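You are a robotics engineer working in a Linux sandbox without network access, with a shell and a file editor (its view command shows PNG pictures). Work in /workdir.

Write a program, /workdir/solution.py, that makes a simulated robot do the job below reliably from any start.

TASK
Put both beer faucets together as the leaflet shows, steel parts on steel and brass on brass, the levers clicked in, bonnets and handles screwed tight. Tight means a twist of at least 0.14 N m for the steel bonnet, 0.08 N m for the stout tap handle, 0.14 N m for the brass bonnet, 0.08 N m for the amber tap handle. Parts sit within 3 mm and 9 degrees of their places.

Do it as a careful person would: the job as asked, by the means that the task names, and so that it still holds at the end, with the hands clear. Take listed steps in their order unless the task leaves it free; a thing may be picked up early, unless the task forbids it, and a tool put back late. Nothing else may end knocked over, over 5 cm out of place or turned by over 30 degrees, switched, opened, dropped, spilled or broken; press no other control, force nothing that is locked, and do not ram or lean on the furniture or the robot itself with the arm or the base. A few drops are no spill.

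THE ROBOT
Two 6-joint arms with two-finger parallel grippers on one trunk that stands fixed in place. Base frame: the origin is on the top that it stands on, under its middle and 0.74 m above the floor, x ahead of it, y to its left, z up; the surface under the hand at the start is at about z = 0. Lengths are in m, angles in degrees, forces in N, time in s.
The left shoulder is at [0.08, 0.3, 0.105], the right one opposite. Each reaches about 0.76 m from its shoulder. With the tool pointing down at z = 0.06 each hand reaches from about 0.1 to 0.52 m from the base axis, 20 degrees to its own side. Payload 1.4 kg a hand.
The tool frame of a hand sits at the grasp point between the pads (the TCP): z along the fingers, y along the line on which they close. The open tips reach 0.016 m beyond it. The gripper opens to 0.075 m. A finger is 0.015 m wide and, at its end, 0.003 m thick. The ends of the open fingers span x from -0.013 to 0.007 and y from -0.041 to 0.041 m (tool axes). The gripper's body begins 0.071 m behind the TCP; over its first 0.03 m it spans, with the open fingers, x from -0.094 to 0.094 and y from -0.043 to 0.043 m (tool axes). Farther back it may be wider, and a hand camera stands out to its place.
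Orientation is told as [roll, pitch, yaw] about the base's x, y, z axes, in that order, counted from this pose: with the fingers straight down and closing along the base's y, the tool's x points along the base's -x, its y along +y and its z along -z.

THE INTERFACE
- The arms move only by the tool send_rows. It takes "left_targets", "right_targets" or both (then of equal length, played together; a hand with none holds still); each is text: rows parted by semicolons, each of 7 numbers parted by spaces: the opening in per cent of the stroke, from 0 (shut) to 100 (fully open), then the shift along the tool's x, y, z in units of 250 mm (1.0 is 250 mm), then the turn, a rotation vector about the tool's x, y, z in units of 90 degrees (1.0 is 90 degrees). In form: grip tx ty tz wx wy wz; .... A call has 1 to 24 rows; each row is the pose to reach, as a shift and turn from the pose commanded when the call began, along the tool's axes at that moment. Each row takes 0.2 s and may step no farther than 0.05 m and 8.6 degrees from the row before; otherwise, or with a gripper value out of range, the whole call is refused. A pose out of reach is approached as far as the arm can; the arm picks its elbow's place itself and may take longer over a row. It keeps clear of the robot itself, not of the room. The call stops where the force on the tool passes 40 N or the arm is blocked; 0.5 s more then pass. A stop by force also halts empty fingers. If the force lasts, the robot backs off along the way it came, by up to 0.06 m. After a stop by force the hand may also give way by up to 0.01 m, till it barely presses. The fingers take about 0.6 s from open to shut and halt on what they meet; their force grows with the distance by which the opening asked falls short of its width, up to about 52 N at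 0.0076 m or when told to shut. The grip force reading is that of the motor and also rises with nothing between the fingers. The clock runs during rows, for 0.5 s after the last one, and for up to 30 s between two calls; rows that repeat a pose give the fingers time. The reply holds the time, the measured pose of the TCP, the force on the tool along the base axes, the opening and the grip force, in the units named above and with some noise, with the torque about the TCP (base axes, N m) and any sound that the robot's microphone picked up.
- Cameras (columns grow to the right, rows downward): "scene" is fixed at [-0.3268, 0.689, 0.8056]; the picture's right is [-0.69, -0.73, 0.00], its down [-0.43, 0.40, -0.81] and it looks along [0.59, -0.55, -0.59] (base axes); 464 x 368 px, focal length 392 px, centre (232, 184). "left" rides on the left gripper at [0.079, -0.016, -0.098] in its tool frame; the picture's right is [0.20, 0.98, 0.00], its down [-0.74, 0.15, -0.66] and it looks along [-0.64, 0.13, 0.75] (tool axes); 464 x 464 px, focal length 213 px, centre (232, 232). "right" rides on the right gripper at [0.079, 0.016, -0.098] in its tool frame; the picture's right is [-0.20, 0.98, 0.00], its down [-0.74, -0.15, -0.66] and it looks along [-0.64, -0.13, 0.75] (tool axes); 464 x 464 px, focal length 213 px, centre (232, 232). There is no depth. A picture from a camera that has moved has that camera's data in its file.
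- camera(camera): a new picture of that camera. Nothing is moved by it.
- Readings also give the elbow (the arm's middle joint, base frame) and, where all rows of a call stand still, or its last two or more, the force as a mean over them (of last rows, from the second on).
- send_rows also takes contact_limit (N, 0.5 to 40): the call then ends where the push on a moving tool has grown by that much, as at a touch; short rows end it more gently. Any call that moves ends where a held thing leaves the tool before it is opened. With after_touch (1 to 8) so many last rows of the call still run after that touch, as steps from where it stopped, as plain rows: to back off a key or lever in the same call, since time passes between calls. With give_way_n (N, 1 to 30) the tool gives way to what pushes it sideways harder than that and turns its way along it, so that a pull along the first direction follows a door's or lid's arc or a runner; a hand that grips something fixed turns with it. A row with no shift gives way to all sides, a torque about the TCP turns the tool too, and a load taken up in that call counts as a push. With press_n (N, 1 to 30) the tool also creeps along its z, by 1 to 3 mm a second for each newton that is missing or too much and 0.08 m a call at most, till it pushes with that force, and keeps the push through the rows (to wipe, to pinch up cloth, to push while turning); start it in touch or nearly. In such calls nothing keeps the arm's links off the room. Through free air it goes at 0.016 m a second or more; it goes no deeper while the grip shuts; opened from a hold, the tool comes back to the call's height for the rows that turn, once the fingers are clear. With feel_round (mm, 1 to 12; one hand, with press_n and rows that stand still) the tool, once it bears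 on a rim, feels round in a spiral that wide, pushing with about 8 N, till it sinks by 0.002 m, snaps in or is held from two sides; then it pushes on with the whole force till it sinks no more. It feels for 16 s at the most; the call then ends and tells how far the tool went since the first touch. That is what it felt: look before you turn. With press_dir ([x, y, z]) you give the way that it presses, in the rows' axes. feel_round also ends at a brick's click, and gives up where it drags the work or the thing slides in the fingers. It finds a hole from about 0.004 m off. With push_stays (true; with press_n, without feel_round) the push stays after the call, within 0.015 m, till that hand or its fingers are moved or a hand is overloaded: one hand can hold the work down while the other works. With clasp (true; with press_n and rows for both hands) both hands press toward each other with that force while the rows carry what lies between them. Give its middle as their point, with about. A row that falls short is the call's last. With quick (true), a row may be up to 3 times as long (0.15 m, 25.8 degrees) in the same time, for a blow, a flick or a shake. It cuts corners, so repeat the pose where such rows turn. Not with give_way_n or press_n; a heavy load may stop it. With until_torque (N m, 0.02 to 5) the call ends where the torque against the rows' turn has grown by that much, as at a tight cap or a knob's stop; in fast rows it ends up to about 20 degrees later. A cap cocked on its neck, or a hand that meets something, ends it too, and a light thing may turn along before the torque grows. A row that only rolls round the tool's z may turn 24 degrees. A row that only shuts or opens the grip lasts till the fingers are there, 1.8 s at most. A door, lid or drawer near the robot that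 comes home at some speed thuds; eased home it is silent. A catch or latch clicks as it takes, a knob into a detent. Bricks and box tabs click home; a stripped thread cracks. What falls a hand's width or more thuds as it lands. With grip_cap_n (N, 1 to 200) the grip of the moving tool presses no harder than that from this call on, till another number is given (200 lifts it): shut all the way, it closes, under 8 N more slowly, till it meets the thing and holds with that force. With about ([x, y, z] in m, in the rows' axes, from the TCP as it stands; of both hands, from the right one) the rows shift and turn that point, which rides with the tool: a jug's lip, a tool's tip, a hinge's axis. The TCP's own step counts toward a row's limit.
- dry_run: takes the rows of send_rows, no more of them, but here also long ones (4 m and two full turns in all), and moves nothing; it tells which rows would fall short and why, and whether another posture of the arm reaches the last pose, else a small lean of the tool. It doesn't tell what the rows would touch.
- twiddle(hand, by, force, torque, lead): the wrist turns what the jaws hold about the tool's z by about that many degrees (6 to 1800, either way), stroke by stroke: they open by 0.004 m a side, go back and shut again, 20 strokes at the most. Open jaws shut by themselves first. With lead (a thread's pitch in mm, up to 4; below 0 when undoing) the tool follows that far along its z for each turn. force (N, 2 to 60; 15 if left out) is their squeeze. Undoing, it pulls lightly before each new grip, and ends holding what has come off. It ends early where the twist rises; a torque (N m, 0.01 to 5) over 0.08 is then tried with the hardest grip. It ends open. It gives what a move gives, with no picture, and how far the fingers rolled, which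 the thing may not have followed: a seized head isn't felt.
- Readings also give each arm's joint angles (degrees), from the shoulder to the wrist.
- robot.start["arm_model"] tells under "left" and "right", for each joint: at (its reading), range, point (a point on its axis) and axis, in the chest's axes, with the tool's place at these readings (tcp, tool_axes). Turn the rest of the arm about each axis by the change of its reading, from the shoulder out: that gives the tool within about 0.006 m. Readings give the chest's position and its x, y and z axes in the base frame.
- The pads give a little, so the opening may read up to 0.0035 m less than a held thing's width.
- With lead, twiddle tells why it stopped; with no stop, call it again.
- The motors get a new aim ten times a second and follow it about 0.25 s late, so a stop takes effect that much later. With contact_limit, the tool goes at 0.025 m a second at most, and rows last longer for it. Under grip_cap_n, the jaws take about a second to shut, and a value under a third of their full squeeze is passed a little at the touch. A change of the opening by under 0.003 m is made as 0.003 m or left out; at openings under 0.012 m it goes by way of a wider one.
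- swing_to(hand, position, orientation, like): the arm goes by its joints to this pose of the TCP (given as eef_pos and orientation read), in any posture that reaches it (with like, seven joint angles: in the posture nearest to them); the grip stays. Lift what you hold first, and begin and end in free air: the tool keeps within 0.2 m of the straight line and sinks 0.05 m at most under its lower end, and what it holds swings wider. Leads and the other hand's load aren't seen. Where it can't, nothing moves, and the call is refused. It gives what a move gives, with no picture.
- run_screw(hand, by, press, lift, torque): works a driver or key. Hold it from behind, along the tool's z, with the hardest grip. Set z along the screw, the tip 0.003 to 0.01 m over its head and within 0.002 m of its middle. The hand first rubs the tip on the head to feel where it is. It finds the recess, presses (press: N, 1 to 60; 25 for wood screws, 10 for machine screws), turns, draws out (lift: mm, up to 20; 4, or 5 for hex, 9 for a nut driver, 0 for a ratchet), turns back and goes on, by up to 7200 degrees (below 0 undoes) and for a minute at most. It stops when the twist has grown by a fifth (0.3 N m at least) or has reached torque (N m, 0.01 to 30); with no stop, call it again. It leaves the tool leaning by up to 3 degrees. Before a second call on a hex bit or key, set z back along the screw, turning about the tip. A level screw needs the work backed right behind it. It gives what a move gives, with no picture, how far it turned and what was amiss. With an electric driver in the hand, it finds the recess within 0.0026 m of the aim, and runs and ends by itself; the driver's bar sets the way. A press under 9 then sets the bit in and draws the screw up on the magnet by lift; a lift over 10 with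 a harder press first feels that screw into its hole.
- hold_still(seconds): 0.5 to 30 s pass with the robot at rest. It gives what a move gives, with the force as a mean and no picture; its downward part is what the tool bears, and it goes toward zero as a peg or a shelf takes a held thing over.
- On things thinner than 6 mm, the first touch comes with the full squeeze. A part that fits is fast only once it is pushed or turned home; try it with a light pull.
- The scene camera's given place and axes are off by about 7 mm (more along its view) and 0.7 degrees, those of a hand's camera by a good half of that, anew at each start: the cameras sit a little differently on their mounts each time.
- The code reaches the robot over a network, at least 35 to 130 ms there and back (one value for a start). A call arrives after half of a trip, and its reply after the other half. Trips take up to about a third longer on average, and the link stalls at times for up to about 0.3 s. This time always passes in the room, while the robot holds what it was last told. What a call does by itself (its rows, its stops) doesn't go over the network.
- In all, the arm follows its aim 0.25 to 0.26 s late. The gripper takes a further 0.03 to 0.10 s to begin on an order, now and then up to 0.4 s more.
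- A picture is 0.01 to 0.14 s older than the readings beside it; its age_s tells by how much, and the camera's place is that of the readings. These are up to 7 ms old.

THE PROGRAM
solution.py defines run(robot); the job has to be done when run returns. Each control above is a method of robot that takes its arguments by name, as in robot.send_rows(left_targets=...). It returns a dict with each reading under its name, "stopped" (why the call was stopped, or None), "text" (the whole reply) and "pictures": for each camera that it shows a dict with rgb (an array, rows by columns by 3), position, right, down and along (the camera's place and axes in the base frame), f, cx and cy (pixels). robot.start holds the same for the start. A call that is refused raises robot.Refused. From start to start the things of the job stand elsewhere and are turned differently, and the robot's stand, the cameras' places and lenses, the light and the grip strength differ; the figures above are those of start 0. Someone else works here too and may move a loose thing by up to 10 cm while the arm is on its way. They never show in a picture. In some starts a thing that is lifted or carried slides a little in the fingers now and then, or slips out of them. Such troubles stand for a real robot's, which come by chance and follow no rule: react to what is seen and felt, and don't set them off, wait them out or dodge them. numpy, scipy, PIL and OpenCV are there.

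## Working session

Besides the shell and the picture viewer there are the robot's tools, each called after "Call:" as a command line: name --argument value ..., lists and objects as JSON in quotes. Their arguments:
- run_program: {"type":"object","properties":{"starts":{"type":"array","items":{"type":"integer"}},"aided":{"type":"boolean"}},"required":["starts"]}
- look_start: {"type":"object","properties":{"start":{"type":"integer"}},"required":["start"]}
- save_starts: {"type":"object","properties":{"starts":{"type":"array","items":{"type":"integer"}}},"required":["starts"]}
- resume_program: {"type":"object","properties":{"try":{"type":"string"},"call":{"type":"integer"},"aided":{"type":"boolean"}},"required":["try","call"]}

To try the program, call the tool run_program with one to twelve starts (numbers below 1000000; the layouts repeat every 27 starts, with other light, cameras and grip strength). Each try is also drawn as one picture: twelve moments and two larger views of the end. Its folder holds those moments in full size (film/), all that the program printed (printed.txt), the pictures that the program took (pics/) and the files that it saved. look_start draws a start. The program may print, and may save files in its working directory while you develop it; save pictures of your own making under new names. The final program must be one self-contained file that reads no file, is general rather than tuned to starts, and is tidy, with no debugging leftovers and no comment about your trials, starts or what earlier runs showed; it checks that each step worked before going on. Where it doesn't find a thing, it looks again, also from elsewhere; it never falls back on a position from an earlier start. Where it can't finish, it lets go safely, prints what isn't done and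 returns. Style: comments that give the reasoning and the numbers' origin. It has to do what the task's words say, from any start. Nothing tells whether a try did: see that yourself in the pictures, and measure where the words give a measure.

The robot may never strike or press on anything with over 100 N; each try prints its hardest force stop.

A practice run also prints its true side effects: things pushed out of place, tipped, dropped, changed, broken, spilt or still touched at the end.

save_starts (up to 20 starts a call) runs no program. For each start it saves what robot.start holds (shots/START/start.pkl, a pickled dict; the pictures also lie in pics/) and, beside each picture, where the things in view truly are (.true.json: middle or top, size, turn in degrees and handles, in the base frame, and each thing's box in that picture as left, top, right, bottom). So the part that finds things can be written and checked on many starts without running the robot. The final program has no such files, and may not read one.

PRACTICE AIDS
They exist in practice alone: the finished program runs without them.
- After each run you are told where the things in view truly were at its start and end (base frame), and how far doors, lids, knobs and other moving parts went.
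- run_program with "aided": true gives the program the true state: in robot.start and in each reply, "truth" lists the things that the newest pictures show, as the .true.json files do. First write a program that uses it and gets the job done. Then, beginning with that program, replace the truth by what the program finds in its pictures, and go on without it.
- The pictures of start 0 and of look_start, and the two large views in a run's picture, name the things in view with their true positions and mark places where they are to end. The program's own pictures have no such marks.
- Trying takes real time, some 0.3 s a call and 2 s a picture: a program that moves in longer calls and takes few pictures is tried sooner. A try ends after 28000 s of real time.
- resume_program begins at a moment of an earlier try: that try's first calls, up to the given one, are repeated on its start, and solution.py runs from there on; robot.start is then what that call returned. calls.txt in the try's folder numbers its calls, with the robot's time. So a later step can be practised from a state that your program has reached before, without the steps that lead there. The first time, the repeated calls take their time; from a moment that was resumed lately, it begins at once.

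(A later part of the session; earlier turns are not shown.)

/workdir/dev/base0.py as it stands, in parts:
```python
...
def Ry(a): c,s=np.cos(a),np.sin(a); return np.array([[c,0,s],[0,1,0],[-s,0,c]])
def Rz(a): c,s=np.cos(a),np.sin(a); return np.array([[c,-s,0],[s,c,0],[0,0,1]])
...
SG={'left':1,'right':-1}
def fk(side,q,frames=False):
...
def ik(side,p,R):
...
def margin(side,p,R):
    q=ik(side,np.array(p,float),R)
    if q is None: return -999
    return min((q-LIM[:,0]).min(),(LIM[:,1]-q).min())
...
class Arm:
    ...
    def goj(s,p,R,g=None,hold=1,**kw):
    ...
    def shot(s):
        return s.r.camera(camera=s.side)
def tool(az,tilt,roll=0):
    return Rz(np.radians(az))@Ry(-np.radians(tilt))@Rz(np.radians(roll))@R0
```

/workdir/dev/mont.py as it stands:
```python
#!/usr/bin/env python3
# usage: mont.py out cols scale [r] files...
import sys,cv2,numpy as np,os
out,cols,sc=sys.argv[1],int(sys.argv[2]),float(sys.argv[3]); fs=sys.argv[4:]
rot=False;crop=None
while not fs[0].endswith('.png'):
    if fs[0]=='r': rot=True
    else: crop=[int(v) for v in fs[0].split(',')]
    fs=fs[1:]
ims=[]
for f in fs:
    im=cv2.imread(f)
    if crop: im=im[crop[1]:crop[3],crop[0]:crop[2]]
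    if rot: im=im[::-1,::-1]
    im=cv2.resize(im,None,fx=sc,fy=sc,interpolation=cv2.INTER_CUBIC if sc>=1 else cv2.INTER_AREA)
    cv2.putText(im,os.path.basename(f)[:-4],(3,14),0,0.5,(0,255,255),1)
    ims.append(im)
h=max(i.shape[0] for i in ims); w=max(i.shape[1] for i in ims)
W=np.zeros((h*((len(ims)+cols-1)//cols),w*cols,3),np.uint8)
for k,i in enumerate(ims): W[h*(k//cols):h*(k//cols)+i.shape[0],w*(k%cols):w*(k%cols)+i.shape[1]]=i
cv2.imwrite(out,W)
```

View /workdir/tmp/m.png

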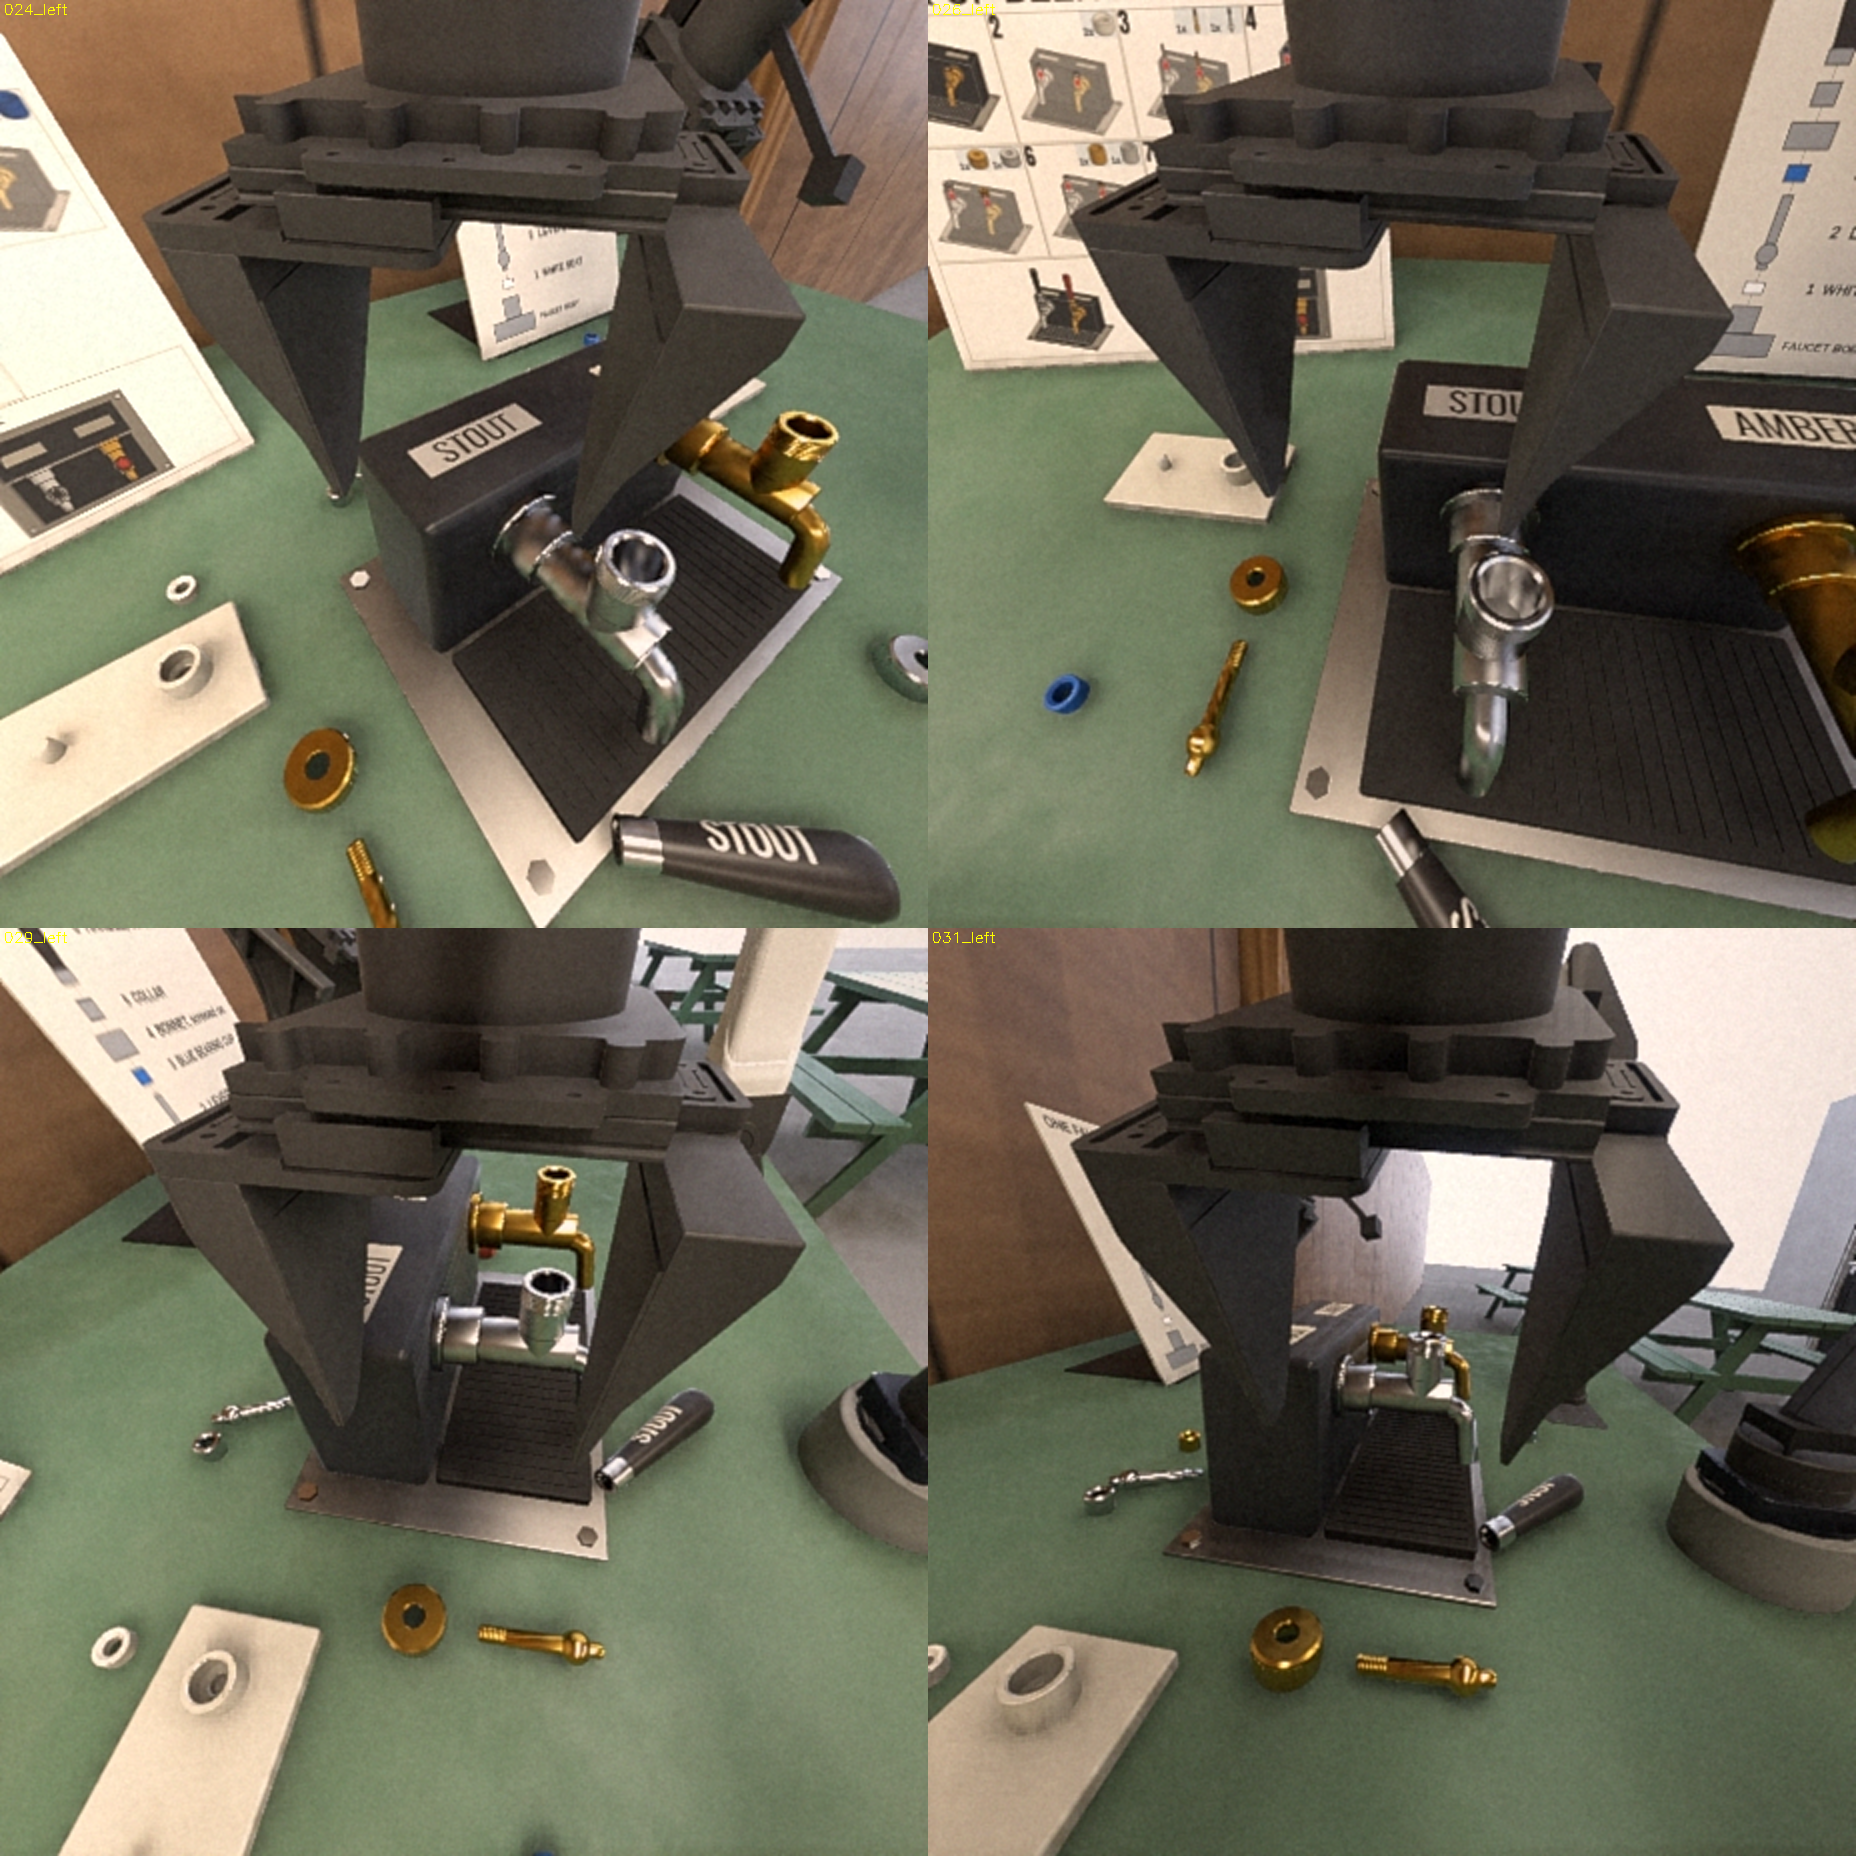

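```bash
cd /workdir; python3 - <<'E'
import sys; sys.path.insert(0,'/workdir/dev')
from kin import *
import pickle
np.set_printoptions(precision=4,suppress=True)
for side in ['left','right']:
  A=[];B=[]
  for n in [0,1,2,3,4,5,6,8,9,10,11,12,13]:
    st=pickle.load(open(f'/workdir/shots/{n}/start.pkl','rb'))
    m=st['arm_model'][side]; R=np.array(m['tool_axes']).T; p=np.array(m['tcp'])+[0,0,.105]
    c=st['pictures'][side]; C=np.c_[c['right'],c['down'],c['along']]
    A.append(R.T@(c['position']-p)); B.append(R.T@C)
  print(side,np.mean(A,0),np.std(A,0)); print(np.mean(B,0).T,np.std(B,0).max())
E
dev/mont.py tmp/m.png 5 0.8 r shots/{0,1,2,3,4,5,6,8,9,10}/pics/000_left.png
```

```text
left [ 0.0786 -0.0163 -0.0982] [0.0002 0.0002 0.0001]
[[ 0.203   0.9792 -0.0003]
 [-0.7384  0.1529 -0.6568]
 [-0.643   0.1336  0.7541]] 0.0009484219093773542
right [ 0.0785  0.0163 -0.0978] [0.0004 0.0002 0.0004]
[[-0.2027  0.9793 -0.0003]
 [-0.7386 -0.1531 -0.6566]
 [-0.643  -0.1328  0.7542]] 0.000984613430793741
```

View /workdir/tmp/m.png

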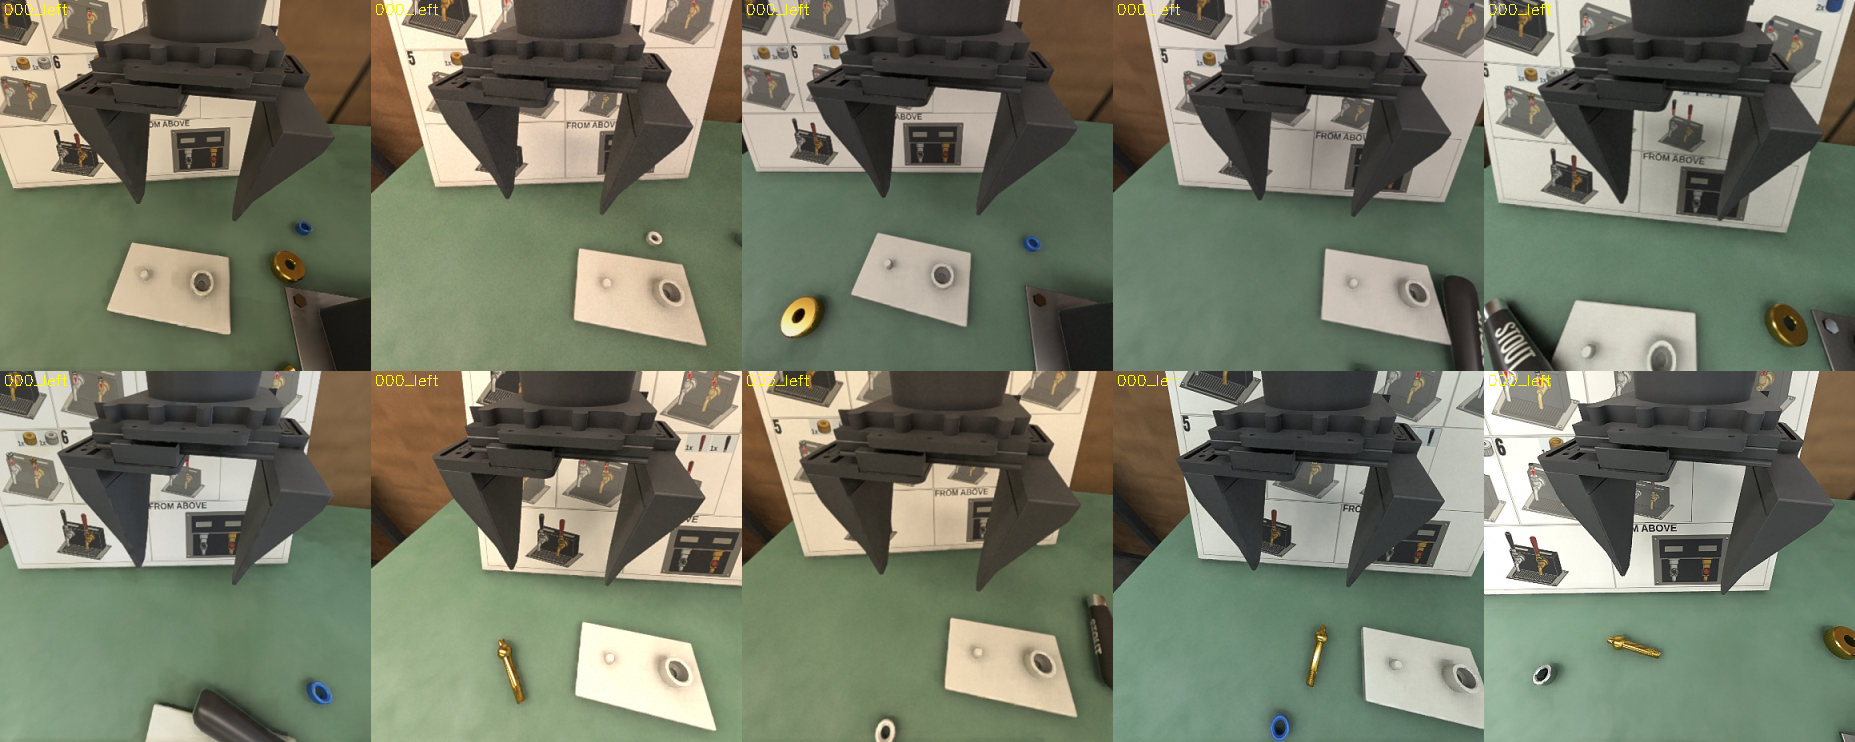

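```bash
cd /workdir; cat dev/base0.py - > solution.py <<'E'
def run(robot):
    rng=np.random.default_rng(0)
    log=[]
    arms=[Arm(robot,'left'),Arm(robot,'right')]
    print(robot.start.get('truth'))
    for a in arms:
        s=SG[a.side]
        a.goj([0.30,0.33*s,0.15],tool(0,5))
    for a in arms:
        s=SG[a.side]; n=0
        while n<60:
            p=np.array([rng.uniform(0.15,0.40),s*rng.uniform(-0.05,0.35),rng.uniform(0.06,0.24)])
            az=np.degrees(np.arctan2(0-p[1],0.36-p[0]))+rng.uniform(-35,35)
            R=tool(az,rng.uniform(-25,35),rng.uniform(-15,15))
            if margin(a.side,p,R)<3: continue
            q0=ik(a.side,a.p,a.R); q1=ik(a.side,p,R)
            if abs(q1-q0).max()>60: continue
            ok=True
            for k in np.linspace(0,1,12):
                pp,RR=fk(a.side,q0+(q1-q0)*k)
                for o in [[0,0.04,0.016],[0,-0.04,0.016],[0.1,0,-0.09],[-0.094,0.04,-0.07],[-0.094,-0.04,-0.07],[0.05,0.05,-0.07],[0.05,-0.05,-0.07]]:
                    x=pp+RR@o
                    if x[2]<0.05 or (abs(x[1])<0.15 and x[2]<0.14) or x[0]>0.45 or np.hypot(x[0],x[1])<0.1 or np.hypot(x[0]-0.06,x[1]-0.3*s)<0.1: ok=False
            if not ok: continue
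            rep=a.goj(p,R,hold=2,quiet=True); n+=1
            c=a.shot()
            log.append(dict(side=a.side,cmd=(a.p,a.R),rep={k:v for k,v in rep.items() if k!='pictures'},pic=c['pictures'][a.side],truth=c.get('truth')))
        a.goj([0.30,0.33*s,0.15],tool(0,5))
    pickle.dump(log,open('log.pkl','wb'))
E
```

```text
(no output)
```

Call:
run_program --starts '[1,2,6]' --aided true

```text
start 1: the program ran to its end; ended at 274 s after 244 calls; force stops 1, the hardest at 40 N; side effects: none; picture: runs/005_start1/film.png
truly, at the start (base frame, m): lever seat middle [0.424, 0.169, 0.005], turned 100.0 degrees; steel collar middle [0.44, 0.054, 0.007], turned 103.0 degrees; lever seat middle [0.482, -0.186, 0.005], turned 127.0 degrees; bearing cup middle [0.5, -0.296, 0.006], turned 45.0 degrees; steel bonnet middle [0.133, -0.151, 0.009], turned 83.0 degrees; stout tap handle middle [0.147, 0.002, 0.013], turned 138.0 degrees; brass lever middle [0.217, 0.132, 0.007], turned 0.0 degrees; brass bonnet middle [0.28, 0.133, 0.009], turned 102.0 degrees; amber tap handle middle [0.332, -0.225, 0.011], turned -107.0 degrees; drying board middle [0.36, -0.305, 0.014], turned -90.0 degrees; drying board middle [0.36, 0.205, 0.014], turned -90.0 degrees; leaflet middle [0.597, 0.315, 0.133], turned -78.0 degrees; faucet parts card middle [0.614, -0.28, 0.142], turned -89.0 degrees
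truly, at the end (base frame, m): lever seat middle [0.424, 0.169, 0.005], turned 100.0 degrees; bearing cup middle [0.209, 0.212, 0.006], turned 80.0 degrees; steel collar middle [0.44, 0.054, 0.007], turned 103.0 degrees; lever seat middle [0.482, -0.186, 0.005], turned 127.0 degrees; bearing cup middle [0.5, -0.296, 0.006], turned 45.0 degrees; brass collar middle [0.433, -0.039, 0.007], turned 86.0 degrees; steel lever middle [0.423, 0.018, 0.007], turned -154.0 degrees; steel bonnet middle [0.133, -0.151, 0.009], turned 83.0 degrees; stout tap handle middle [0.147, 0.002, 0.013], turned 138.0 degrees; brass lever middle [0.217, 0.132, 0.007], turned 0.0 degrees; brass bonnet middle [0.28, 0.133, 0.009], turned 102.0 degrees; amber tap handle middle [0.332, -0.225, 0.011], turned -107.0 degrees; drying board middle [0.36, -0.305, 0.014], turned -90.0 degrees; drying board middle [0.36, 0.205, 0.014], turned -90.0 degrees; leaflet middle [0.597, 0.315, 0.133], turned -78.0 degrees; faucet parts card middle [0.614, -0.28, 0.142], turned -89.0 degrees
, 'tilt': 0, 'foot_top_z': [0.0, 0.009]}, {'name': 'steel collar', 'centre': [0.44, 0.054, 0.007], 'size': [0.017, 0.017, 0.014], 'yaw': 103.0, 'tilt': 0, 'foot_top_z': [0.0, 0.014]}, {'name': 'lever seat', 'centre': [0.482, -0.186, 0.005], 'size': [0.017, 0.017, 0.009], 'yaw': 127.0, 'tilt': 0, 'foot_top_z': [0.0, 0.009]}, {'name': 'bearing cup', 'centre': [0.5, -0.296, 0.006], 'size': [0.017, 0.017, 0.011], 'yaw': 45.0, 'tilt': 0, 'foot_top_z': [0.0, 0.011]}, {'name': 'steel bonnet', 'centre': [0.133, -0.151, 0.009], 'size': [0.031, 0.031, 0.017], 'yaw': 83.0, 'tilt': 0, 'foot_top_z': [0.0, 0.017]}, {'name': 'stout tap handle', 'centre': [0.147, 0.002, 0.013], 'size': [0.028, 0.028, 0.104], 'yaw': 138.0, 'tilt': 90, 'foot_top_z':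 [-0.007, 0.032]}, {'name': 'brass lever', 'centre': [0.217, 0.132, 0.007], 'size': [0.016, 0.016, 0.061], 'yaw': 0.0, 'tilt': 94, 'foot_top_z': [-0.003, 0.017]}, {'name': 'brass bonnet', 'centre': [0.28, 0.133, 0.009], 'size': [0.031, 0.031, 0.017], 'yaw': 102.0, 'tilt': 0, 'foot_top_z': [0.0, 0.017]}, {'name': 'amber tap handle', 'centre': [0.332, -0.225, 0.011], 'size': [0.028, 0.028, 0.104], 'yaw': -107.0, 'tilt': 88, 'foot_top_z': [-0.009, 0.032]}, {'name': 'drying board', 'centre': [0.36, -0.305, 0.014], 'size': [0.12, 0.07, 0.027], 'yaw': -90.0, 'tilt': 0, 'foot_top_z': [0.0, 0.027]}, {'name': 'drying board', 'centre': [0.36, 0.205, 0.014], 'size': [0.12, 0.07, 0.027], 'yaw': -90.0, 'tilt': 0, 'foot_top_z': [0.0, 0.027]}, {'name': 'leaflet', 'centre': [0.597, 0.315, 0.133], 'size': [0.42, 0.193, 0.265], 'yaw': -78.0, 'tilt': 0, 'foot_top_z': [0.0, 0.265]}, {'name': 'faucet parts card', 'centre': [0.614, -0.28, 0.142], 'size': [0.24, 0.15, 0.284], 'yaw': -89.0, 'tilt': 0, 'foot_top_z': [0.0, 0.284]}]
left cmd [0.3  0.33 0.15] [-0. -5. -0.] err [ 0.1  0.6 -0.8] [ 0.2  0.3 -0.1] t 1.4 F [3.3, -0.6, 2.2] dq [ 0.1  0.3 -0.1  0.1  0.3 -0.1]
right cmd [ 0.3  -0.33  0.15] [ 0. -5.  0.] err [ 2.   1.  -0.3] [-0.1  0.2 -0.1] t 2.8 F [3.2, 0.8, 2.1] dq [ 0.4  0.6 -0.4  0.   0.2  0.5]
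left cmd [0.3  0.33 0.15] [-0. -5.  0.] err [-2.7  0.2 -3.8] [ 0.2  1.2 -0.6] t 138.2 F [0.1, -0.1, -1.6] dq [ 0.2  0.4  0.6  0.2  0.4 -0.4]
STOP stopped in row 10 (right hand): the force on the tool passed its limit at 40 N (the readings are from after the stop); the commanded pose is now the measured one
right cmd [ 0.3  -0.33  0.15] [ 0. -5. -0.] err [ 6.  18.2 -5.9] [ 9.7 -4.7 -4.1] t 274.1 F [0.3, -0.6, 1.2] dq [ -2.8  -2.7   4.3  -5.1 -10.    2.5]

start 2: the program ran to its end; ended at 275 s after 244 calls; force stops 0; side effects: none; picture: runs/005_start2/film.png
truly, at the start (base frame, m): bearing cup middle [0.423, 0.172, 0.006], turned 57.0 degrees; steel bonnet middle [0.469, -0.34, 0.009], turned 119.0 degrees; stout tap handle middle [0.199, 0.406, 0.011], turned 114.0 degrees; brass lever middle [0.175, 0.225, 0.007], turned -80.0 degrees; brass bonnet middle [0.299, 0.401, 0.009], turned -169.0 degrees; amber tap handle middle [0.279, -0.257, 0.011], turned -28.0 degrees; drying board middle [0.36, 0.305, 0.014], turned -90.0 degrees; drying board middle [0.36, -0.205, 0.014], turned -90.0 degrees; faucet parts card middle [0.603, -0.26, 0.142], turned -82.0 degrees; leaflet middle [0.595, 0.436, 0.133], turned -78.0 degrees
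truly, at the end (base frame, m): bearing cup middle [0.423, 0.172, 0.006], turned 57.0 degrees; steel collar middle [0.123, 0.107, 0.007], turned 14.0 degrees; brass collar middle [0.417, -0.057, 0.007], turned -121.0 degrees; steel bonnet middle [0.469, -0.34, 0.009], turned 119.0 degrees; stout tap handle middle [0.199, 0.406, 0.011], turned 114.0 degrees; brass lever middle [0.175, 0.225, 0.007], turned -80.0 degrees; brass bonnet middle [0.299, 0.401, 0.009], turned -169.0 degrees; amber tap handle middle [0.279, -0.257, 0.011], turned -28.0 degrees; drying board middle [0.36, 0.305, 0.014], turned -90.0 degrees; drying board middle [0.36, -0.205, 0.014], turned -90.0 degrees; faucet parts card middle [0.603, -0.26, 0.142], turned -82.0 degrees; leaflet middle [0.595, 0.436, 0.133], turned -78.0 degrees
[{'name': 'bearing cup', 'centre': [0.423, 0.172, 0.006], 'size': [0.017, 0.017, 0.011], 'yaw': 57.0, 'tilt': 0, 'foot_top_z': [0.0, 0.011]}, {'name': 'steel bonnet', 'centre': [0.469, -0.34, 0.009], 'size': [0.031, 0.031, 0.017], 'yaw': 119.0, 'tilt': 0, 'foot_top_z': [0.0, 0.017]}, {'name': 'stout tap handle', 'centre': [0.199, 0.406, 0.011], 'size': [0.028, 0.028, 0.104], 'yaw': 114.0, 'tilt': 88, 'foot_top_z': [-0.009, 0.032]}, {'name': 'brass lever', 'centre': [0.175, 0.225, 0.007], 'size': [0.016, 0.016, 0.061], 'yaw': -80.0, 'tilt': 94, 'foot_top_z': [-0.003, 0.017]}, {'name': 'brass bonnet', 'centre': [0.299, 0.401, 0.009], 'size': [0.031, 0.031, 0.017], 'yaw': -169.0, 'tilt': 0, 'foot_top_z': [0.0, 0.017]}, {'name': 'amber tap handle', 'centre': [0.279, -0.257, 0.011], 'size': [0.028, 0.028, 0.104], 'yaw': -28.0, 'tilt': 88, 'foot_top_z': [-0.009, 0.032]}, {'name': 'drying board', 'centre': [0.36, 0.305, 0.014], 'size': [0.12, 0.07, 0.027], 'yaw': -90.0, 'tilt':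 0, 'foot_top_z': [0.0, 0.027]}, {'name': 'drying board', 'centre': [0.36, -0.205, 0.014], 'size': [0.12, 0.07, 0.027], 'yaw': -90.0, 'tilt': 0, 'foot_top_z': [0.0, 0.027]}, {'name': 'faucet parts card', 'centre': [0.603, -0.26, 0.142], 'size': [0.24, 0.15, 0.284], 'yaw': -82.0, 'tilt': 0, 'foot_top_z': [0.0, 0.284]}, {'name': 'leaflet', 'centre': [0.595, 0.436, 0.133], 'size': [0.42, 0.193, 0.265], 'yaw': -78.0, 'tilt': 0, 'foot_top_z': [0.0, 0.265]}]
left cmd [0.3  0.33 0.15] [-0. -5. -0.] err [ 0.9  1.4 -0.1] [0.1 0.6 0. ] t 1.4 F [2.9, -0.6, 1.4] dq [-0.1  0.8 -0.6  0.5  0.2 -0.2]
right cmd [ 0.3  -0.33  0.15] [ 0. -5.  0.] err [ 1.1 -0.9 -0.5] [-0.2  0.2 -0.4] t 2.8 F [1.8, -0.3, 2.5] dq [-0.   0.4 -0.3  0.1  0.3  0.3]
left cmd [0.3  0.33 0.15] [-0. -5.  0.] err [-2.5  0.3 -2.8] [ 0.2  0.9 -0.4] t 138.6 F [-1.7, -1.3, -3.5] dq [ 0.2  0.2  0.6  0.1  0.3 -0.3]
right cmd [ 0.3  -0.33  0.15] [ 0. -5. -0.] err [-0.1  1.6 -1.4] [0.1 0.3 0.5] t 275.2 F [2.9, 0.4, 1.4] dq [ 0.4  0.2  0.2  0.  -0.  -0.1]

start 6: the program ran to its end; ended at 271 s after 244 calls; force stops 0; side effects: none; picture: runs/005_start6/film.png
truly, at the start (base frame, m): lever seat middle [0.458, -0.087, 0.005], turned 75.0 degrees; bearing cup middle [0.254, 0.275, 0.006], turned -152.0 degrees; steel collar middle [0.131, 0.065, 0.007], turned 46.0 degrees; lever seat middle [0.282, -0.368, 0.005], turned -5.0 degrees; brass collar middle [0.161, -0.055, 0.007], turned 51.0 degrees; steel lever middle [0.264, -0.297, 0.007], turned -87.0 degrees; steel bonnet middle [0.102, -0.132, 0.009], turned -155.0 degrees; stout tap handle middle [0.175, 0.166, 0.011], turned -110.0 degrees; brass lever middle [0.333, 0.333, 0.007], turned -145.0 degrees; amber tap handle middle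 [0.341, -0.22, 0.012], turned -60.0 degrees; drying board middle [0.36, -0.305, 0.014], turned -90.0 degrees; faucet parts card middle [0.522, -0.361, 0.142], turned -106.0 degrees; drying board middle [0.36, 0.205, 0.014], turned -90.0 degrees; leaflet middle [0.568, 0.226, 0.133], turned -83.0 degrees
truly, at the end (base frame, m): lever seat middle [0.458, -0.087, 0.005], turned 75.0 degrees; bearing cup middle [0.254, 0.275, 0.006], turned -152.0 degrees; steel collar middle [0.131, 0.065, 0.007], turned 46.0 degrees; lever seat middle [0.282, -0.368, 0.005], turned -5.0 degrees; bearing cup middle [0.256, -0.453, 0.006], turned 162.0 degrees; brass collar middle [0.161, -0.055, 0.007], turned 51.0 degrees; steel lever middle [0.264, -0.297, 0.007], turned -87.0 degrees; steel bonnet middle [0.102, -0.132, 0.009], turned -155.0 degrees; stout tap handle middle [0.175, 0.166, 0.011], turned -110.0 degrees; brass lever middle [0.333, 0.333, 0.007], turned -145.0 degrees; brass bonnet middle [0.161, 0.228, 0.009], turned -128.0 degrees; amber tap handle middle [0.341, -0.22, 0.012], turned -60.0 degrees; drying board middle [0.36, -0.305, 0.014], turned -90.0 degrees; drying board middle [0.36, 0.205, 0.014], turned -90.0 degrees; faucet parts card middle [0.522, -0.361, 0.142], turned -106.0 degrees; leaflet middle [0.568, 0.226, 0.133], turned -83.0 degrees
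17, 0.009], 'yaw': 75.0, 'tilt': 0, 'foot_top_z': [0.0, 0.009]}, {'name': 'bearing cup', 'centre': [0.254, 0.275, 0.006], 'size': [0.017, 0.017, 0.011], 'yaw': -152.0, 'tilt': 0, 'foot_top_z': [0.0, 0.011]}, {'name': 'steel collar', 'centre': [0.131, 0.065, 0.007], 'size': [0.017, 0.017, 0.014], 'yaw': 46.0, 'tilt': 0, 'foot_top_z': [0.0, 0.014]}, {'name': 'lever seat', 'centre': [0.282, -0.368, 0.005], 'size': [0.017, 0.017, 0.009], 'yaw': -5.0, 'tilt': 0, 'foot_top_z': [0.0, 0.009]}, {'name': 'brass collar', 'centre': [0.161, -0.055, 0.007], 'size': [0.017, 0.017, 0.014], 'yaw': 51.0, 'tilt': 0, 'foot_top_z': [0.0, 0.014]}, {'name': 'steel lever', 'centre': [0.264, -0.297, 0.007], 'size': [0.016, 0.016, 0.061], 'yaw': -87.0, 'tilt': 94, 'foot_top_z': [-0.003, 0.017]}, {'name': 'steel bonnet', 'centre': [0.102, -0.132, 0.009], 'size': [0.031, 0.031, 0.017], 'yaw': -155.0, 'tilt': 0, 'foot_top_z': [0.0, 0.017]}, {'name': 'stout tap handle', 'centre': [0.175, 0.166, 0.011], 'size': [0.028, 0.028, 0.104], 'yaw': -110.0, 'tilt': 88, 'foot_top_z': [-0.009, 0.032]}, {'name': 'brass lever', 'centre': [0.333, 0.333, 0.007], 'size': [0.016, 0.016, 0.061], 'yaw': -145.0, 'tilt': 94, 'foot_top_z': [-0.003, 0.017]}, {'name': 'amber tap handle', 'centre': [0.341, -0.22, 0.012], 'size': [0.028, 0.028, 0.104], 'yaw': -60.0, 'tilt': 87, 'foot_top_z': [-0.007, 0.03]}, {'name': 'drying board', 'centre': [0.36, -0.305, 0.014], 'size': [0.12, 0.07, 0.027], 'yaw': -90.0, 'tilt': 0, 'foot_top_z': [0.0, 0.027]}, {'name': 'faucet parts card', 'centre': [0.522, -0.361, 0.142], 'size': [0.24, 0.15, 0.284], 'yaw': -106.0, 'tilt': 0, 'foot_top_z': [0.0, 0.284]}, {'name': 'drying board', 'centre': [0.36, 0.205, 0.014], 'size': [0.12, 0.07, 0.027], 'yaw': -90.0, 'tilt': 0, 'foot_top_z': [0.0, 0.027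]}, {'name': 'leaflet', 'centre': [0.568, 0.226, 0.133], 'size': [0.42, 0.193, 0.265], 'yaw': -83.0, 'tilt': 0, 'foot_top_z': [0.0, 0.265]}]
left cmd [0.3  0.33 0.15] [-0. -5. -0.] err [ 1.  -2.4 -1.4] [ 0.   0.3 -0.1] t 1.4 F [2.4, 0.2, 0.5] dq [ 0.6  0.5 -0.1  0.   0.2  0.4]
right cmd [ 0.3  -0.33  0.15] [ 0. -5.  0.] err [-1.   0.5  1. ] [-0.2  0.4  0.1] t 2.8 F [3.5, 1.1, 1.7] dq [ 0.3  0.2 -0.3  0.5  0.3  0.1]
left cmd [0.3  0.33 0.15] [-0. -5.  0.] err [-2.1  0.6 -3.5] [ 0.1  0.9 -0.5] t 136.3 F [1.6, -0.8, 1.2] dq [ 0.1  0.3  0.6  0.   0.3 -0.5]
right cmd [ 0.3  -0.33  0.15] [ 0. -5. -0.] err [ 1.   2.5 -0.7] [0.2 0.2 0.4] t 270.7 F [2.8, -0.1, 2.4] dq [ 0.5  0.3 -0.1  0.  -0.1  0.1]
```

```bash
cd /workdir; ls runs; df -h . | tail -1; du -sh runs
```

```text
002_start1
003_start1
004_start1
005_start1
005_start2
005_start6
/dev/vda        252G  1.8G   80G   3% /
371M	runs
```

```bash
cd /workdir; cat > dev/sfm.py <<'E'
import sys; sys.path.insert(0,'/workdir/dev')
from kin import *
import pickle,cv2,scipy.sparse as sp, scipy.sparse.linalg as sla
F,C=212.9,232.0
def campose(p): 
    M=np.c_[p['right'],p['down'],p['along']]; u,_,v=np.linalg.svd(M); return np.array(p['position'],float),u@v
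def skew(v):
    z=np.zeros(len(v)); return np.stack([np.stack([z,-v[:,2],v[:,1]],1),np.stack([v[:,2],z,-v[:,0]],1),np.stack([-v[:,1],v[:,0],z],1)],1)
def tracks(log):
    masks={}
    for side in('left','right'):
        g=np.array([cv2.cvtColor(e['pic']['rgb'],cv2.COLOR_RGB2GRAY) for e in log if e['side']==side]).astype(float)
        m=(np.percentile(g,85,axis=0)<95).astype(np.uint8); m[:170]=0
        masks[side]=255-255*cv2.dilate(m,np.ones((11,11)))
    sift=cv2.SIFT_create(contrastThreshold=0.02,enable_precise_upscale=True); K=[];D=[]
    for e in log:
        g=cv2.cvtColor(e['pic']['rgb'],cv2.COLOR_RGB2GRAY)
        k,d=sift.detectAndCompute(g,masks[e['side']]); K.append(np.array([x.pt for x in k])); D.append(d)
    P=[campose(e['pic']) for e in log]; bf=cv2.BFMatcher()
    par={}
    def find(a):
        while par.setdefault(a,a)!=a: par[a]=par[par[a]]; a=par[a]
        return a
    for i in range(len(log)):
        for j in range(i):
            if P[i][1][:,2]@P[j][1][:,2]<0.6: continue
            ms=[a for a,b in bf.knnMatch(D[i],D[j],2) if a.distance<0.7*b.distance]
            if len(ms)<15: continue
            a=(K[i][[m.queryIdx for m in ms]]-C+.5)/F; b=(K[j][[m.trainIdx for m in ms]]-C+.5)/F
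            E,inl=cv2.findEssentialMat(a,b,np.eye(3),cv2.RANSAC,0.999,0.7/F)
            if inl is None or inl.sum()<12: continue
            for m,ok in zip(ms,inl.ravel()):
                if ok: par[find((i,m.queryIdx))]=find((j,m.trainIdx))
    T={}
    for a in list(par): T.setdefault(find(a),[]).append(a)
    T=[t for t in T.values() if len(t)>=3 and len({a[0] for a in t})==len(t)]
    obs=np.array([(k,i,*K[i][n]) for k,t in enumerate(T) for i,n in t])
    return obs,P
def ba(obs,P,iters=30):
    pi=obs[:,0].astype(int); ci=obs[:,1].astype(int); uv=obs[:,2:]+.5
    t=np.array([p[0] for p in P]); R=np.array([p[1] for p in P]); t0=t.copy(); Rs0=R.copy(); n=pi.max()+1; m=len(P)
    d=np.einsum('nij,nj->ni',R[ci],np.c_[(uv-C)/F,np.ones(len(uv))]); d/=np.linalg.norm(d,axis=1)[:,None]
    A=np.zeros((n,3,3)); b=np.zeros((n,3)); Q=np.eye(3)-d[:,:,None]*d[:,None]
    np.add.at(A,pi,Q+1e-4*np.eye(3)); np.add.at(b,pi,np.einsum('nij,nj->ni',Q,t[ci])+1e-4*(t[ci]+0.6*d)); X=np.linalg.solve(A,b[...,None])[...,0]
    intr=np.array([F,C,C,0.])
    for it in range(iters):
        sig=max(0.5,12*0.75**it)
        x=np.einsum('nji,nj->ni',R[ci],X[pi]-t[ci]); z=np.maximum(x[:,2],0.02); u=x[:,:2]/z[:,None]; r2=(u**2).sum(1)
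        r=intr[0]*u*(1+intr[3]*r2[:,None])+intr[1:3]-uv; e=np.linalg.norm(r,axis=1); w=(x[:,2]>0.03)/(1+(e/sig)**2)**2/0.3**2
        Jx=np.zeros((len(z),2,3)); Jx[:,0,0]=Jx[:,1,1]=F/z; Jx[:,:,2]=-F*u/z[:,None]
        JX=Jx@R[ci].transpose(0,2,1); Jc=np.concatenate([-JX,JX@skew(X[pi]-t[ci])],2)
        Ji=np.zeros((len(z),2,4)); Ji[:,:,0]=u; Ji[:,0,1]=Ji[:,1,2]=1; Ji[:,:,3]=F*u*r2[:,None]
        sw=np.sqrt(w)[:,None,None]; rows=np.arange(2*len(z)).reshape(-1,2,1)
        mk=lambda J,cols,N: sp.csr_matrix(((J*sw).ravel(),(np.broadcast_to(rows,J.shape).ravel(),np.broadcast_to(cols,J.shape).ravel())),shape=(2*len(z),N))
        A=mk(Jc,(ci*6)[:,None,None]+np.arange(6),6*m+4)+mk(Ji,6*m+np.arange(4),6*m+4); B=mk(JX,(pi*3)[:,None,None]+np.arange(3),3*n); rr=(r*sw[:,:,0]).ravel()
        V=np.zeros((n,3,3)); np.add.at(V,pi,(JX*sw).transpose(0,2,1)@(JX*sw)); V+=np.eye(3)*(1/0.3**2)
        Vi=sp.bsr_matrix((np.linalg.inv(V),np.arange(n),np.arange(n+1))).tocsr(); W=A.T@B
        pr=np.r_[np.tile([1/0.02**2]*3+[1/0.1**2]*3,m),[1e6]*3+[1e10] if it<15 else [1e-2]*4]
        dev=np.r_[np.c_[t-t0,Rot.from_matrix(R@Rs0.transpose(0,2,1)).as_rotvec()].ravel(),np.zeros(4)]
        S=(A.T@A-W@Vi@W.T).toarray()+np.diag(pr); g=-A.T@rr+W@(Vi@(B.T@rr))-pr*dev
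        dc=np.linalg.solve(S,g); dX=Vi@(-B.T@rr-W.T@dc)
        X+=dX.reshape(-1,3); intr+=dc[-4:]; dc=dc[:-4].reshape(-1,6); t+=dc[:,:3]; R=Rot.from_rotvec(dc[:,3:]).as_matrix()@R
    cnt=np.bincount(ci[e<1],minlength=m)
    print('median err',np.median(e),'inl',(e<1).mean(),'intr',intr,'min/med obs',cnt.min(),np.median(cnt))
    return t,R,X,cnt,S
if __name__=='__main__':
    for d in sys.argv[1:]:
        log=pickle.load(open(d+'/log.pkl','rb'))
        obs,P=tracks(log); t,R,X,cnt,S=ba(obs,P)
        pickle.dump((obs,P,t,R,X,cnt,S),open(d+'/ba.pkl','wb'))
E
time python3 dev/sfm.py runs/005_start1 runs/005_start2 runs/005_start6
```

```text
median err 0.2162649866663416 inl 0.772088061293764 intr [ 2.12788938e+02  2.32142844e+02  2.32102997e+02 -5.65617277e-04] min/med obs 1 60.0
median err 0.19963058550305626 inl 0.7625990491283676 intr [2.13223689e+02 2.31732063e+02 2.32135374e+02 8.12692068e-05] min/med obs 0 34.0
median err 0.211113659717178 inl 0.7630388187663729 intr [2.12867665e+02 2.32040171e+02 2.32089031e+02 6.14910953e-05] min/med obs 8 52.0
real	5m40.284s
user	6m2.512s
sys	0m2.089s
```

```bash
cd /workdir; cat > dev/errfit.py <<'E'
import sys; sys.path.insert(0,'/workdir/dev')
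from sfm import *
from scipy.optimize import least_squares
np.set_printoptions(precision=2,suppress=True,linewidth=170)
def mount(side):
    s=SG[side]; M=np.array([[0.203*s,0.9792,0],[-0.7385,0.153*s,-0.6567],[-0.643,0.1332*s,0.7541]]).T; u,_,v=np.linalg.svd(M)
    return np.array([0.0786,-0.0163*s,-0.098]),u@v
def grav(side,q):
    p,R,(sh,el,w,w6)=fk(side,q,True); s=SG[side]; B=Rz(-s*np.radians(q[0])); P=B@Ry(np.radians(q[1]+q[2]+q[3]))
    cs=[(sh+el)/2,(el+w)/2,(w+w6)/2,w6+R@[0,0,0.06]]; ms=[1.4,1.0,0.45,0.9]
    ax=[B[:,1],B[:,1],B[:,1],-s*P[:,0]]; pts=[sh,el,w,w6]
    t=[sum(np.cross(c-pts[j],[0,0,-9.81*m])@ax[j] for c,m in zip(cs[j:],ms[j:])) for j in range(4)]
    return np.array([0,*t,-s*R[:,2]@np.cross(R@[0.02,0,0],[0,0,-5])])
def load(d):
    log=pickle.load(open(d+'/log.pkl','rb')); obs,P,t,R,X,cnt,S=pickle.load(open(d+'/ba.pkl','rb'))
    m=len(P); S=S[:6*m,:6*m]-np.diag(np.tile([1/0.02**2]*3+[1/0.1**2]*3,m))*0.99
    q=[];sg=[];prev={}
    for e,(cp,cR) in zip(log,P):
        mp,mR=mount(e['side']); Rt=cR@mR.T; qq=ik(e['side'],cp-Rt@mp,Rt); q.append(qq)
        sg.append(np.clip((qq-prev.get(e['side'],qq))/2,-1,1)); prev[e['side']]=qq
    return log,np.array(q),np.array(sg),t,R,S,cnt
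if __name__=='__main__':
  for d in sys.argv[1:]:
    log,q,sg,t,R,S,cnt=load(d); m=len(log); sides=[e['side'] for e in log]
    G=np.array([grav(s,x) for s,x in zip(sides,q)])
    Cv=np.linalg.inv(S+np.eye(6*m)*1e-3)+np.diag(np.tile([0.0003**2]*3+[0.001**2]*3,m)); Wh=np.linalg.cholesky(np.linalg.inv(Cv)).T
    sd=np.array([np.sqrt(np.trace(np.linalg.inv(S[6*i:6*i+6,6*i:6*i+6]+np.eye(6))[:3,:3])) for i in range(m)]); good=sd<0.001
    for name,use in [('off',(1,0,0,0)),('off+grav',(1,1,0,0)),('off+grav+back',(1,1,1,0)),('+base',(1,1,1,1))]:
        def raw(x):
            out=[]; Rs=Rot.from_rotvec(x[3:6]*0.01).as_matrix()
            for i in range(m):
                y=x[7:].reshape(2,5,6)[int(sides[i]=='right')]
                p,Rt=fk(sides[i],q[i]+y[1]+use[1]*y[2]*G[i]+use[2]*y[3]*sg[i]); mp,mR=mount(sides[i])
                cp=p+Rt@(mp+y[0,:3]*1e-3); cR=Rt@Rot.from_rotvec(np.radians(y[0,3:])).as_matrix()@mR
                if use[3]:
                    B=Rot.from_rotvec(np.radians(y[4,3:])).as_matrix(); b=np.array([.06,.3*SG[sides[i]],0]); cp=B@(cp-b)+b+y[4,:3]*1e-3; cR=B@cR
                out.append(np.r_[(1+x[6]*0.01)*Rs@cp+x[:3]*1e-3-t[i],Rot.from_matrix(Rs@cR@R[i].T).as_rotvec()])
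            return np.array(out)
        r=least_squares(lambda x:np.r_[Wh@raw(x).ravel(),x/10],np.zeros(67),loss='soft_l1',max_nfev=10)
        e=raw(r.x)[good]; print(d,name,good.sum(),'rms mm',1.48*np.median(abs(e[:,:3]),0)*1e3,'deg',np.degrees(1.48*np.median(abs(e[:,3:]),0)),'cost',r.cost)
        if sum(use)>=3: print(r.x[:7]); print(r.x[7:].reshape(2,5,6).transpose(1,0,2).reshape(5,12))
E
time OMP_NUM_THREADS=1 python3 dev/errfit.py runs/005_start1 runs/005_start2 runs/005_start6
```

```text
runs/005_start1 off 112 rms mm [35.24 41.21 14.1 ] deg [0.25 1.42 0.81] cost 514.3816558592063
runs/005_start1 off+grav 112 rms mm [4.98 3.71 5.43] deg [1.12 1.55 1.87] cost 889.2191264355538
runs/005_start1 off+grav+back 112 rms mm [9.13 7.02 3.49] deg [1.17 1.29 2.18] cost 276.4919098136153
[ 0.   -0.01  0.01 -0.18 -0.07  0.17 -0.64]
[[ 3.51 -0.28 -1.29 -0.1  -0.68  1.33  3.03  2.21 -0.62 -0.01  0.02 -0.69]
 [-0.49  0.54 -0.98  1.05 -0.21 -1.73 -0.41  0.03 -0.6  -0.11 -1.91  3.18]
 [ 0.    0.04  0.09  0.57  0.95 -0.01  0.    0.05  0.19  0.39  0.96  0.07]
 [-0.14 -0.03 -0.02 -0.02 -0.06 -0.02 -0.12 -0.03 -0.03 -0.02 -0.04 -0.03]
 [-0.    0.    0.    0.    0.   -0.    0.    0.    0.    0.    0.    0.  ]]
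runs/005_start1 +base 112 rms mm [15.97 16.11  7.18] deg [0.86 0.63 1.49] cost 235.38714154494676
[ 0.36 -0.38  0.21 -1.72 -0.47  0.81 -2.73]
[[ 3.95 -0.33 -1.19 -0.1  -0.67  1.31  2.98  1.73 -0.64  0.01 -0.06 -0.18]
 [-0.18  0.67 -0.95  0.97 -0.21 -1.71 -0.08  0.05 -0.51  0.07 -1.9   2.65]
 [-0.    0.04  0.09  0.54  1.01 -0.09  0.    0.05  0.11  0.38  0.79  1.16]
 [-0.14 -0.02 -0.01 -0.01 -0.07 -0.02 -0.13 -0.03 -0.02 -0.02 -0.04 -0.03]
 [ 0.02  1.39 -0.08 -0.43 -0.19  0.18  0.34 -1.77  0.29 -0.63 -0.41 -0.08]]
runs/005_start2 off 93 rms mm [10.5  78.92 18.83] deg [0.61 5.54 0.46] cost 1226.2618337284193
runs/005_start2 off+grav 93 rms mm [ 8.39 68.13 19.08] deg [0.36 4.47 1.02] cost 1164.99901828352
runs/005_start2 off+grav+back 93 rms mm [20.3  48.55 10.56] deg [0.31 5.12 0.34] cost 1038.4320605966009
[ 26.75   1.22   0.16  -2.36  -8.19  -3.71 -10.02]
[[ 2.68  0.07 -2.78  0.28  0.09 -1.14  0.23 -0.38  2.67  0.09 -0.01  1.23]
 [-0.9   0.19  0.05  0.15  0.92  0.25  4.24  0.81 -0.59  0.51 -2.17  0.35]
 [-0.    0.05  0.09  0.46  1.12 -0.2  -0.    0.04  0.23  0.4   1.2   2.52]
 [-0.16 -0.04  0.01  0.03 -0.06 -0.04 -0.15 -0.03 -0.04 -0.04 -0.05 -0.03]
 [ 0.   -0.    0.    0.   -0.    0.    0.    0.    0.    0.    0.    0.  ]]
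runs/005_start2 +base 93 rms mm [14.22 38.81 13.54] deg [0.74 5.19 0.34] cost 1037.0420687467144
[25.01  0.76 -0.47 -0.37 -3.18 -1.71 -9.77]
[[ 2.65  0.08 -2.74  0.28  0.09 -1.14  0.19 -0.39  2.68  0.09 -0.    1.24]
 [ 0.11  0.18  0.07  0.15  0.93  0.25  1.57  0.78 -0.58  0.55 -2.17  0.35]
 [ 0.    0.05  0.09  0.47  1.12 -0.24 -0.    0.04  0.22  0.39  1.21  2.54]
 [-0.16 -0.04  0.01  0.03 -0.06 -0.04 -0.15 -0.03 -0.04 -0.04 -0.05 -0.03]
 [ 9.05  4.71 -0.28 -1.4  -2.92 -0.13  7.3  -3.52 -0.56 -0.81 -3.44  1.56]]
runs/005_start6 off 113 rms mm [14.57 30.93 13.62] deg [0.3  5.26 0.61] cost 532.1350447034956
runs/005_start6 off+grav 113 rms mm [20.36 19.1  13.64] deg [0.23 3.99 1.22] cost 412.32087432519666
runs/005_start6 off+grav+back 113 rms mm [15.62  7.51  6.84] deg [0.91 2.57 3.82] cost 322.0154621405246
[-0.01  0.01 -0.   -0.37 -0.15  0.33 -0.98]
[[ 2.28  0.01 -1.26 -0.09  0.12 -0.21  5.33  2.34 -4.96  0.11 -0.34 -0.56]
 [ 1.43 -0.34  0.15 -2.43  0.36 -0.46 -2.44 -0.49 -1.12  2.27 -2.05  2.94]
 [-0.    0.04  0.09  0.48  1.1   0.01  0.    0.04  0.27  0.83  1.43 -0.02]
 [-0.14 -0.02 -0.02 -0.01 -0.03 -0.02 -0.14 -0.01 -0.03 -0.03 -0.03 -0.02]
 [-0.    0.    0.   -0.   -0.   -0.    0.    0.    0.    0.    0.    0.  ]]
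runs/005_start6 +base 113 rms mm [31.13 10.11 14.32] deg [0.27 3.44 1.76] cost 253.716337277593
[ 0.22  0.02 -0.04 -0.44 -1.18  2.23 -3.73]
[[  2.35   0.02  -1.95  -0.11   0.12  -0.25   6.77   3.05 -11.37   0.23  -0.38  -1.08]
 [  0.6   -0.4    0.33  -2.36   0.32  -0.44  -1.22  -0.35   0.4    2.14  -2.19   3.5 ]
 [  0.     0.04   0.05   0.41   1.    -0.01   0.     0.04  -0.04   0.58   0.76  -0.59]
 [ -0.14  -0.01  -0.02  -0.02  -0.04  -0.02  -0.15  -0.02  -0.    -0.02  -0.04  -0.03]
 [ -0.43   0.2    0.14  -0.75  -0.3   -0.6    0.65  -0.18  -0.19  -1.74  -1.86  -1.22]]
real	1m25.314s
user	1m25.028s
sys	0m0.184s
```

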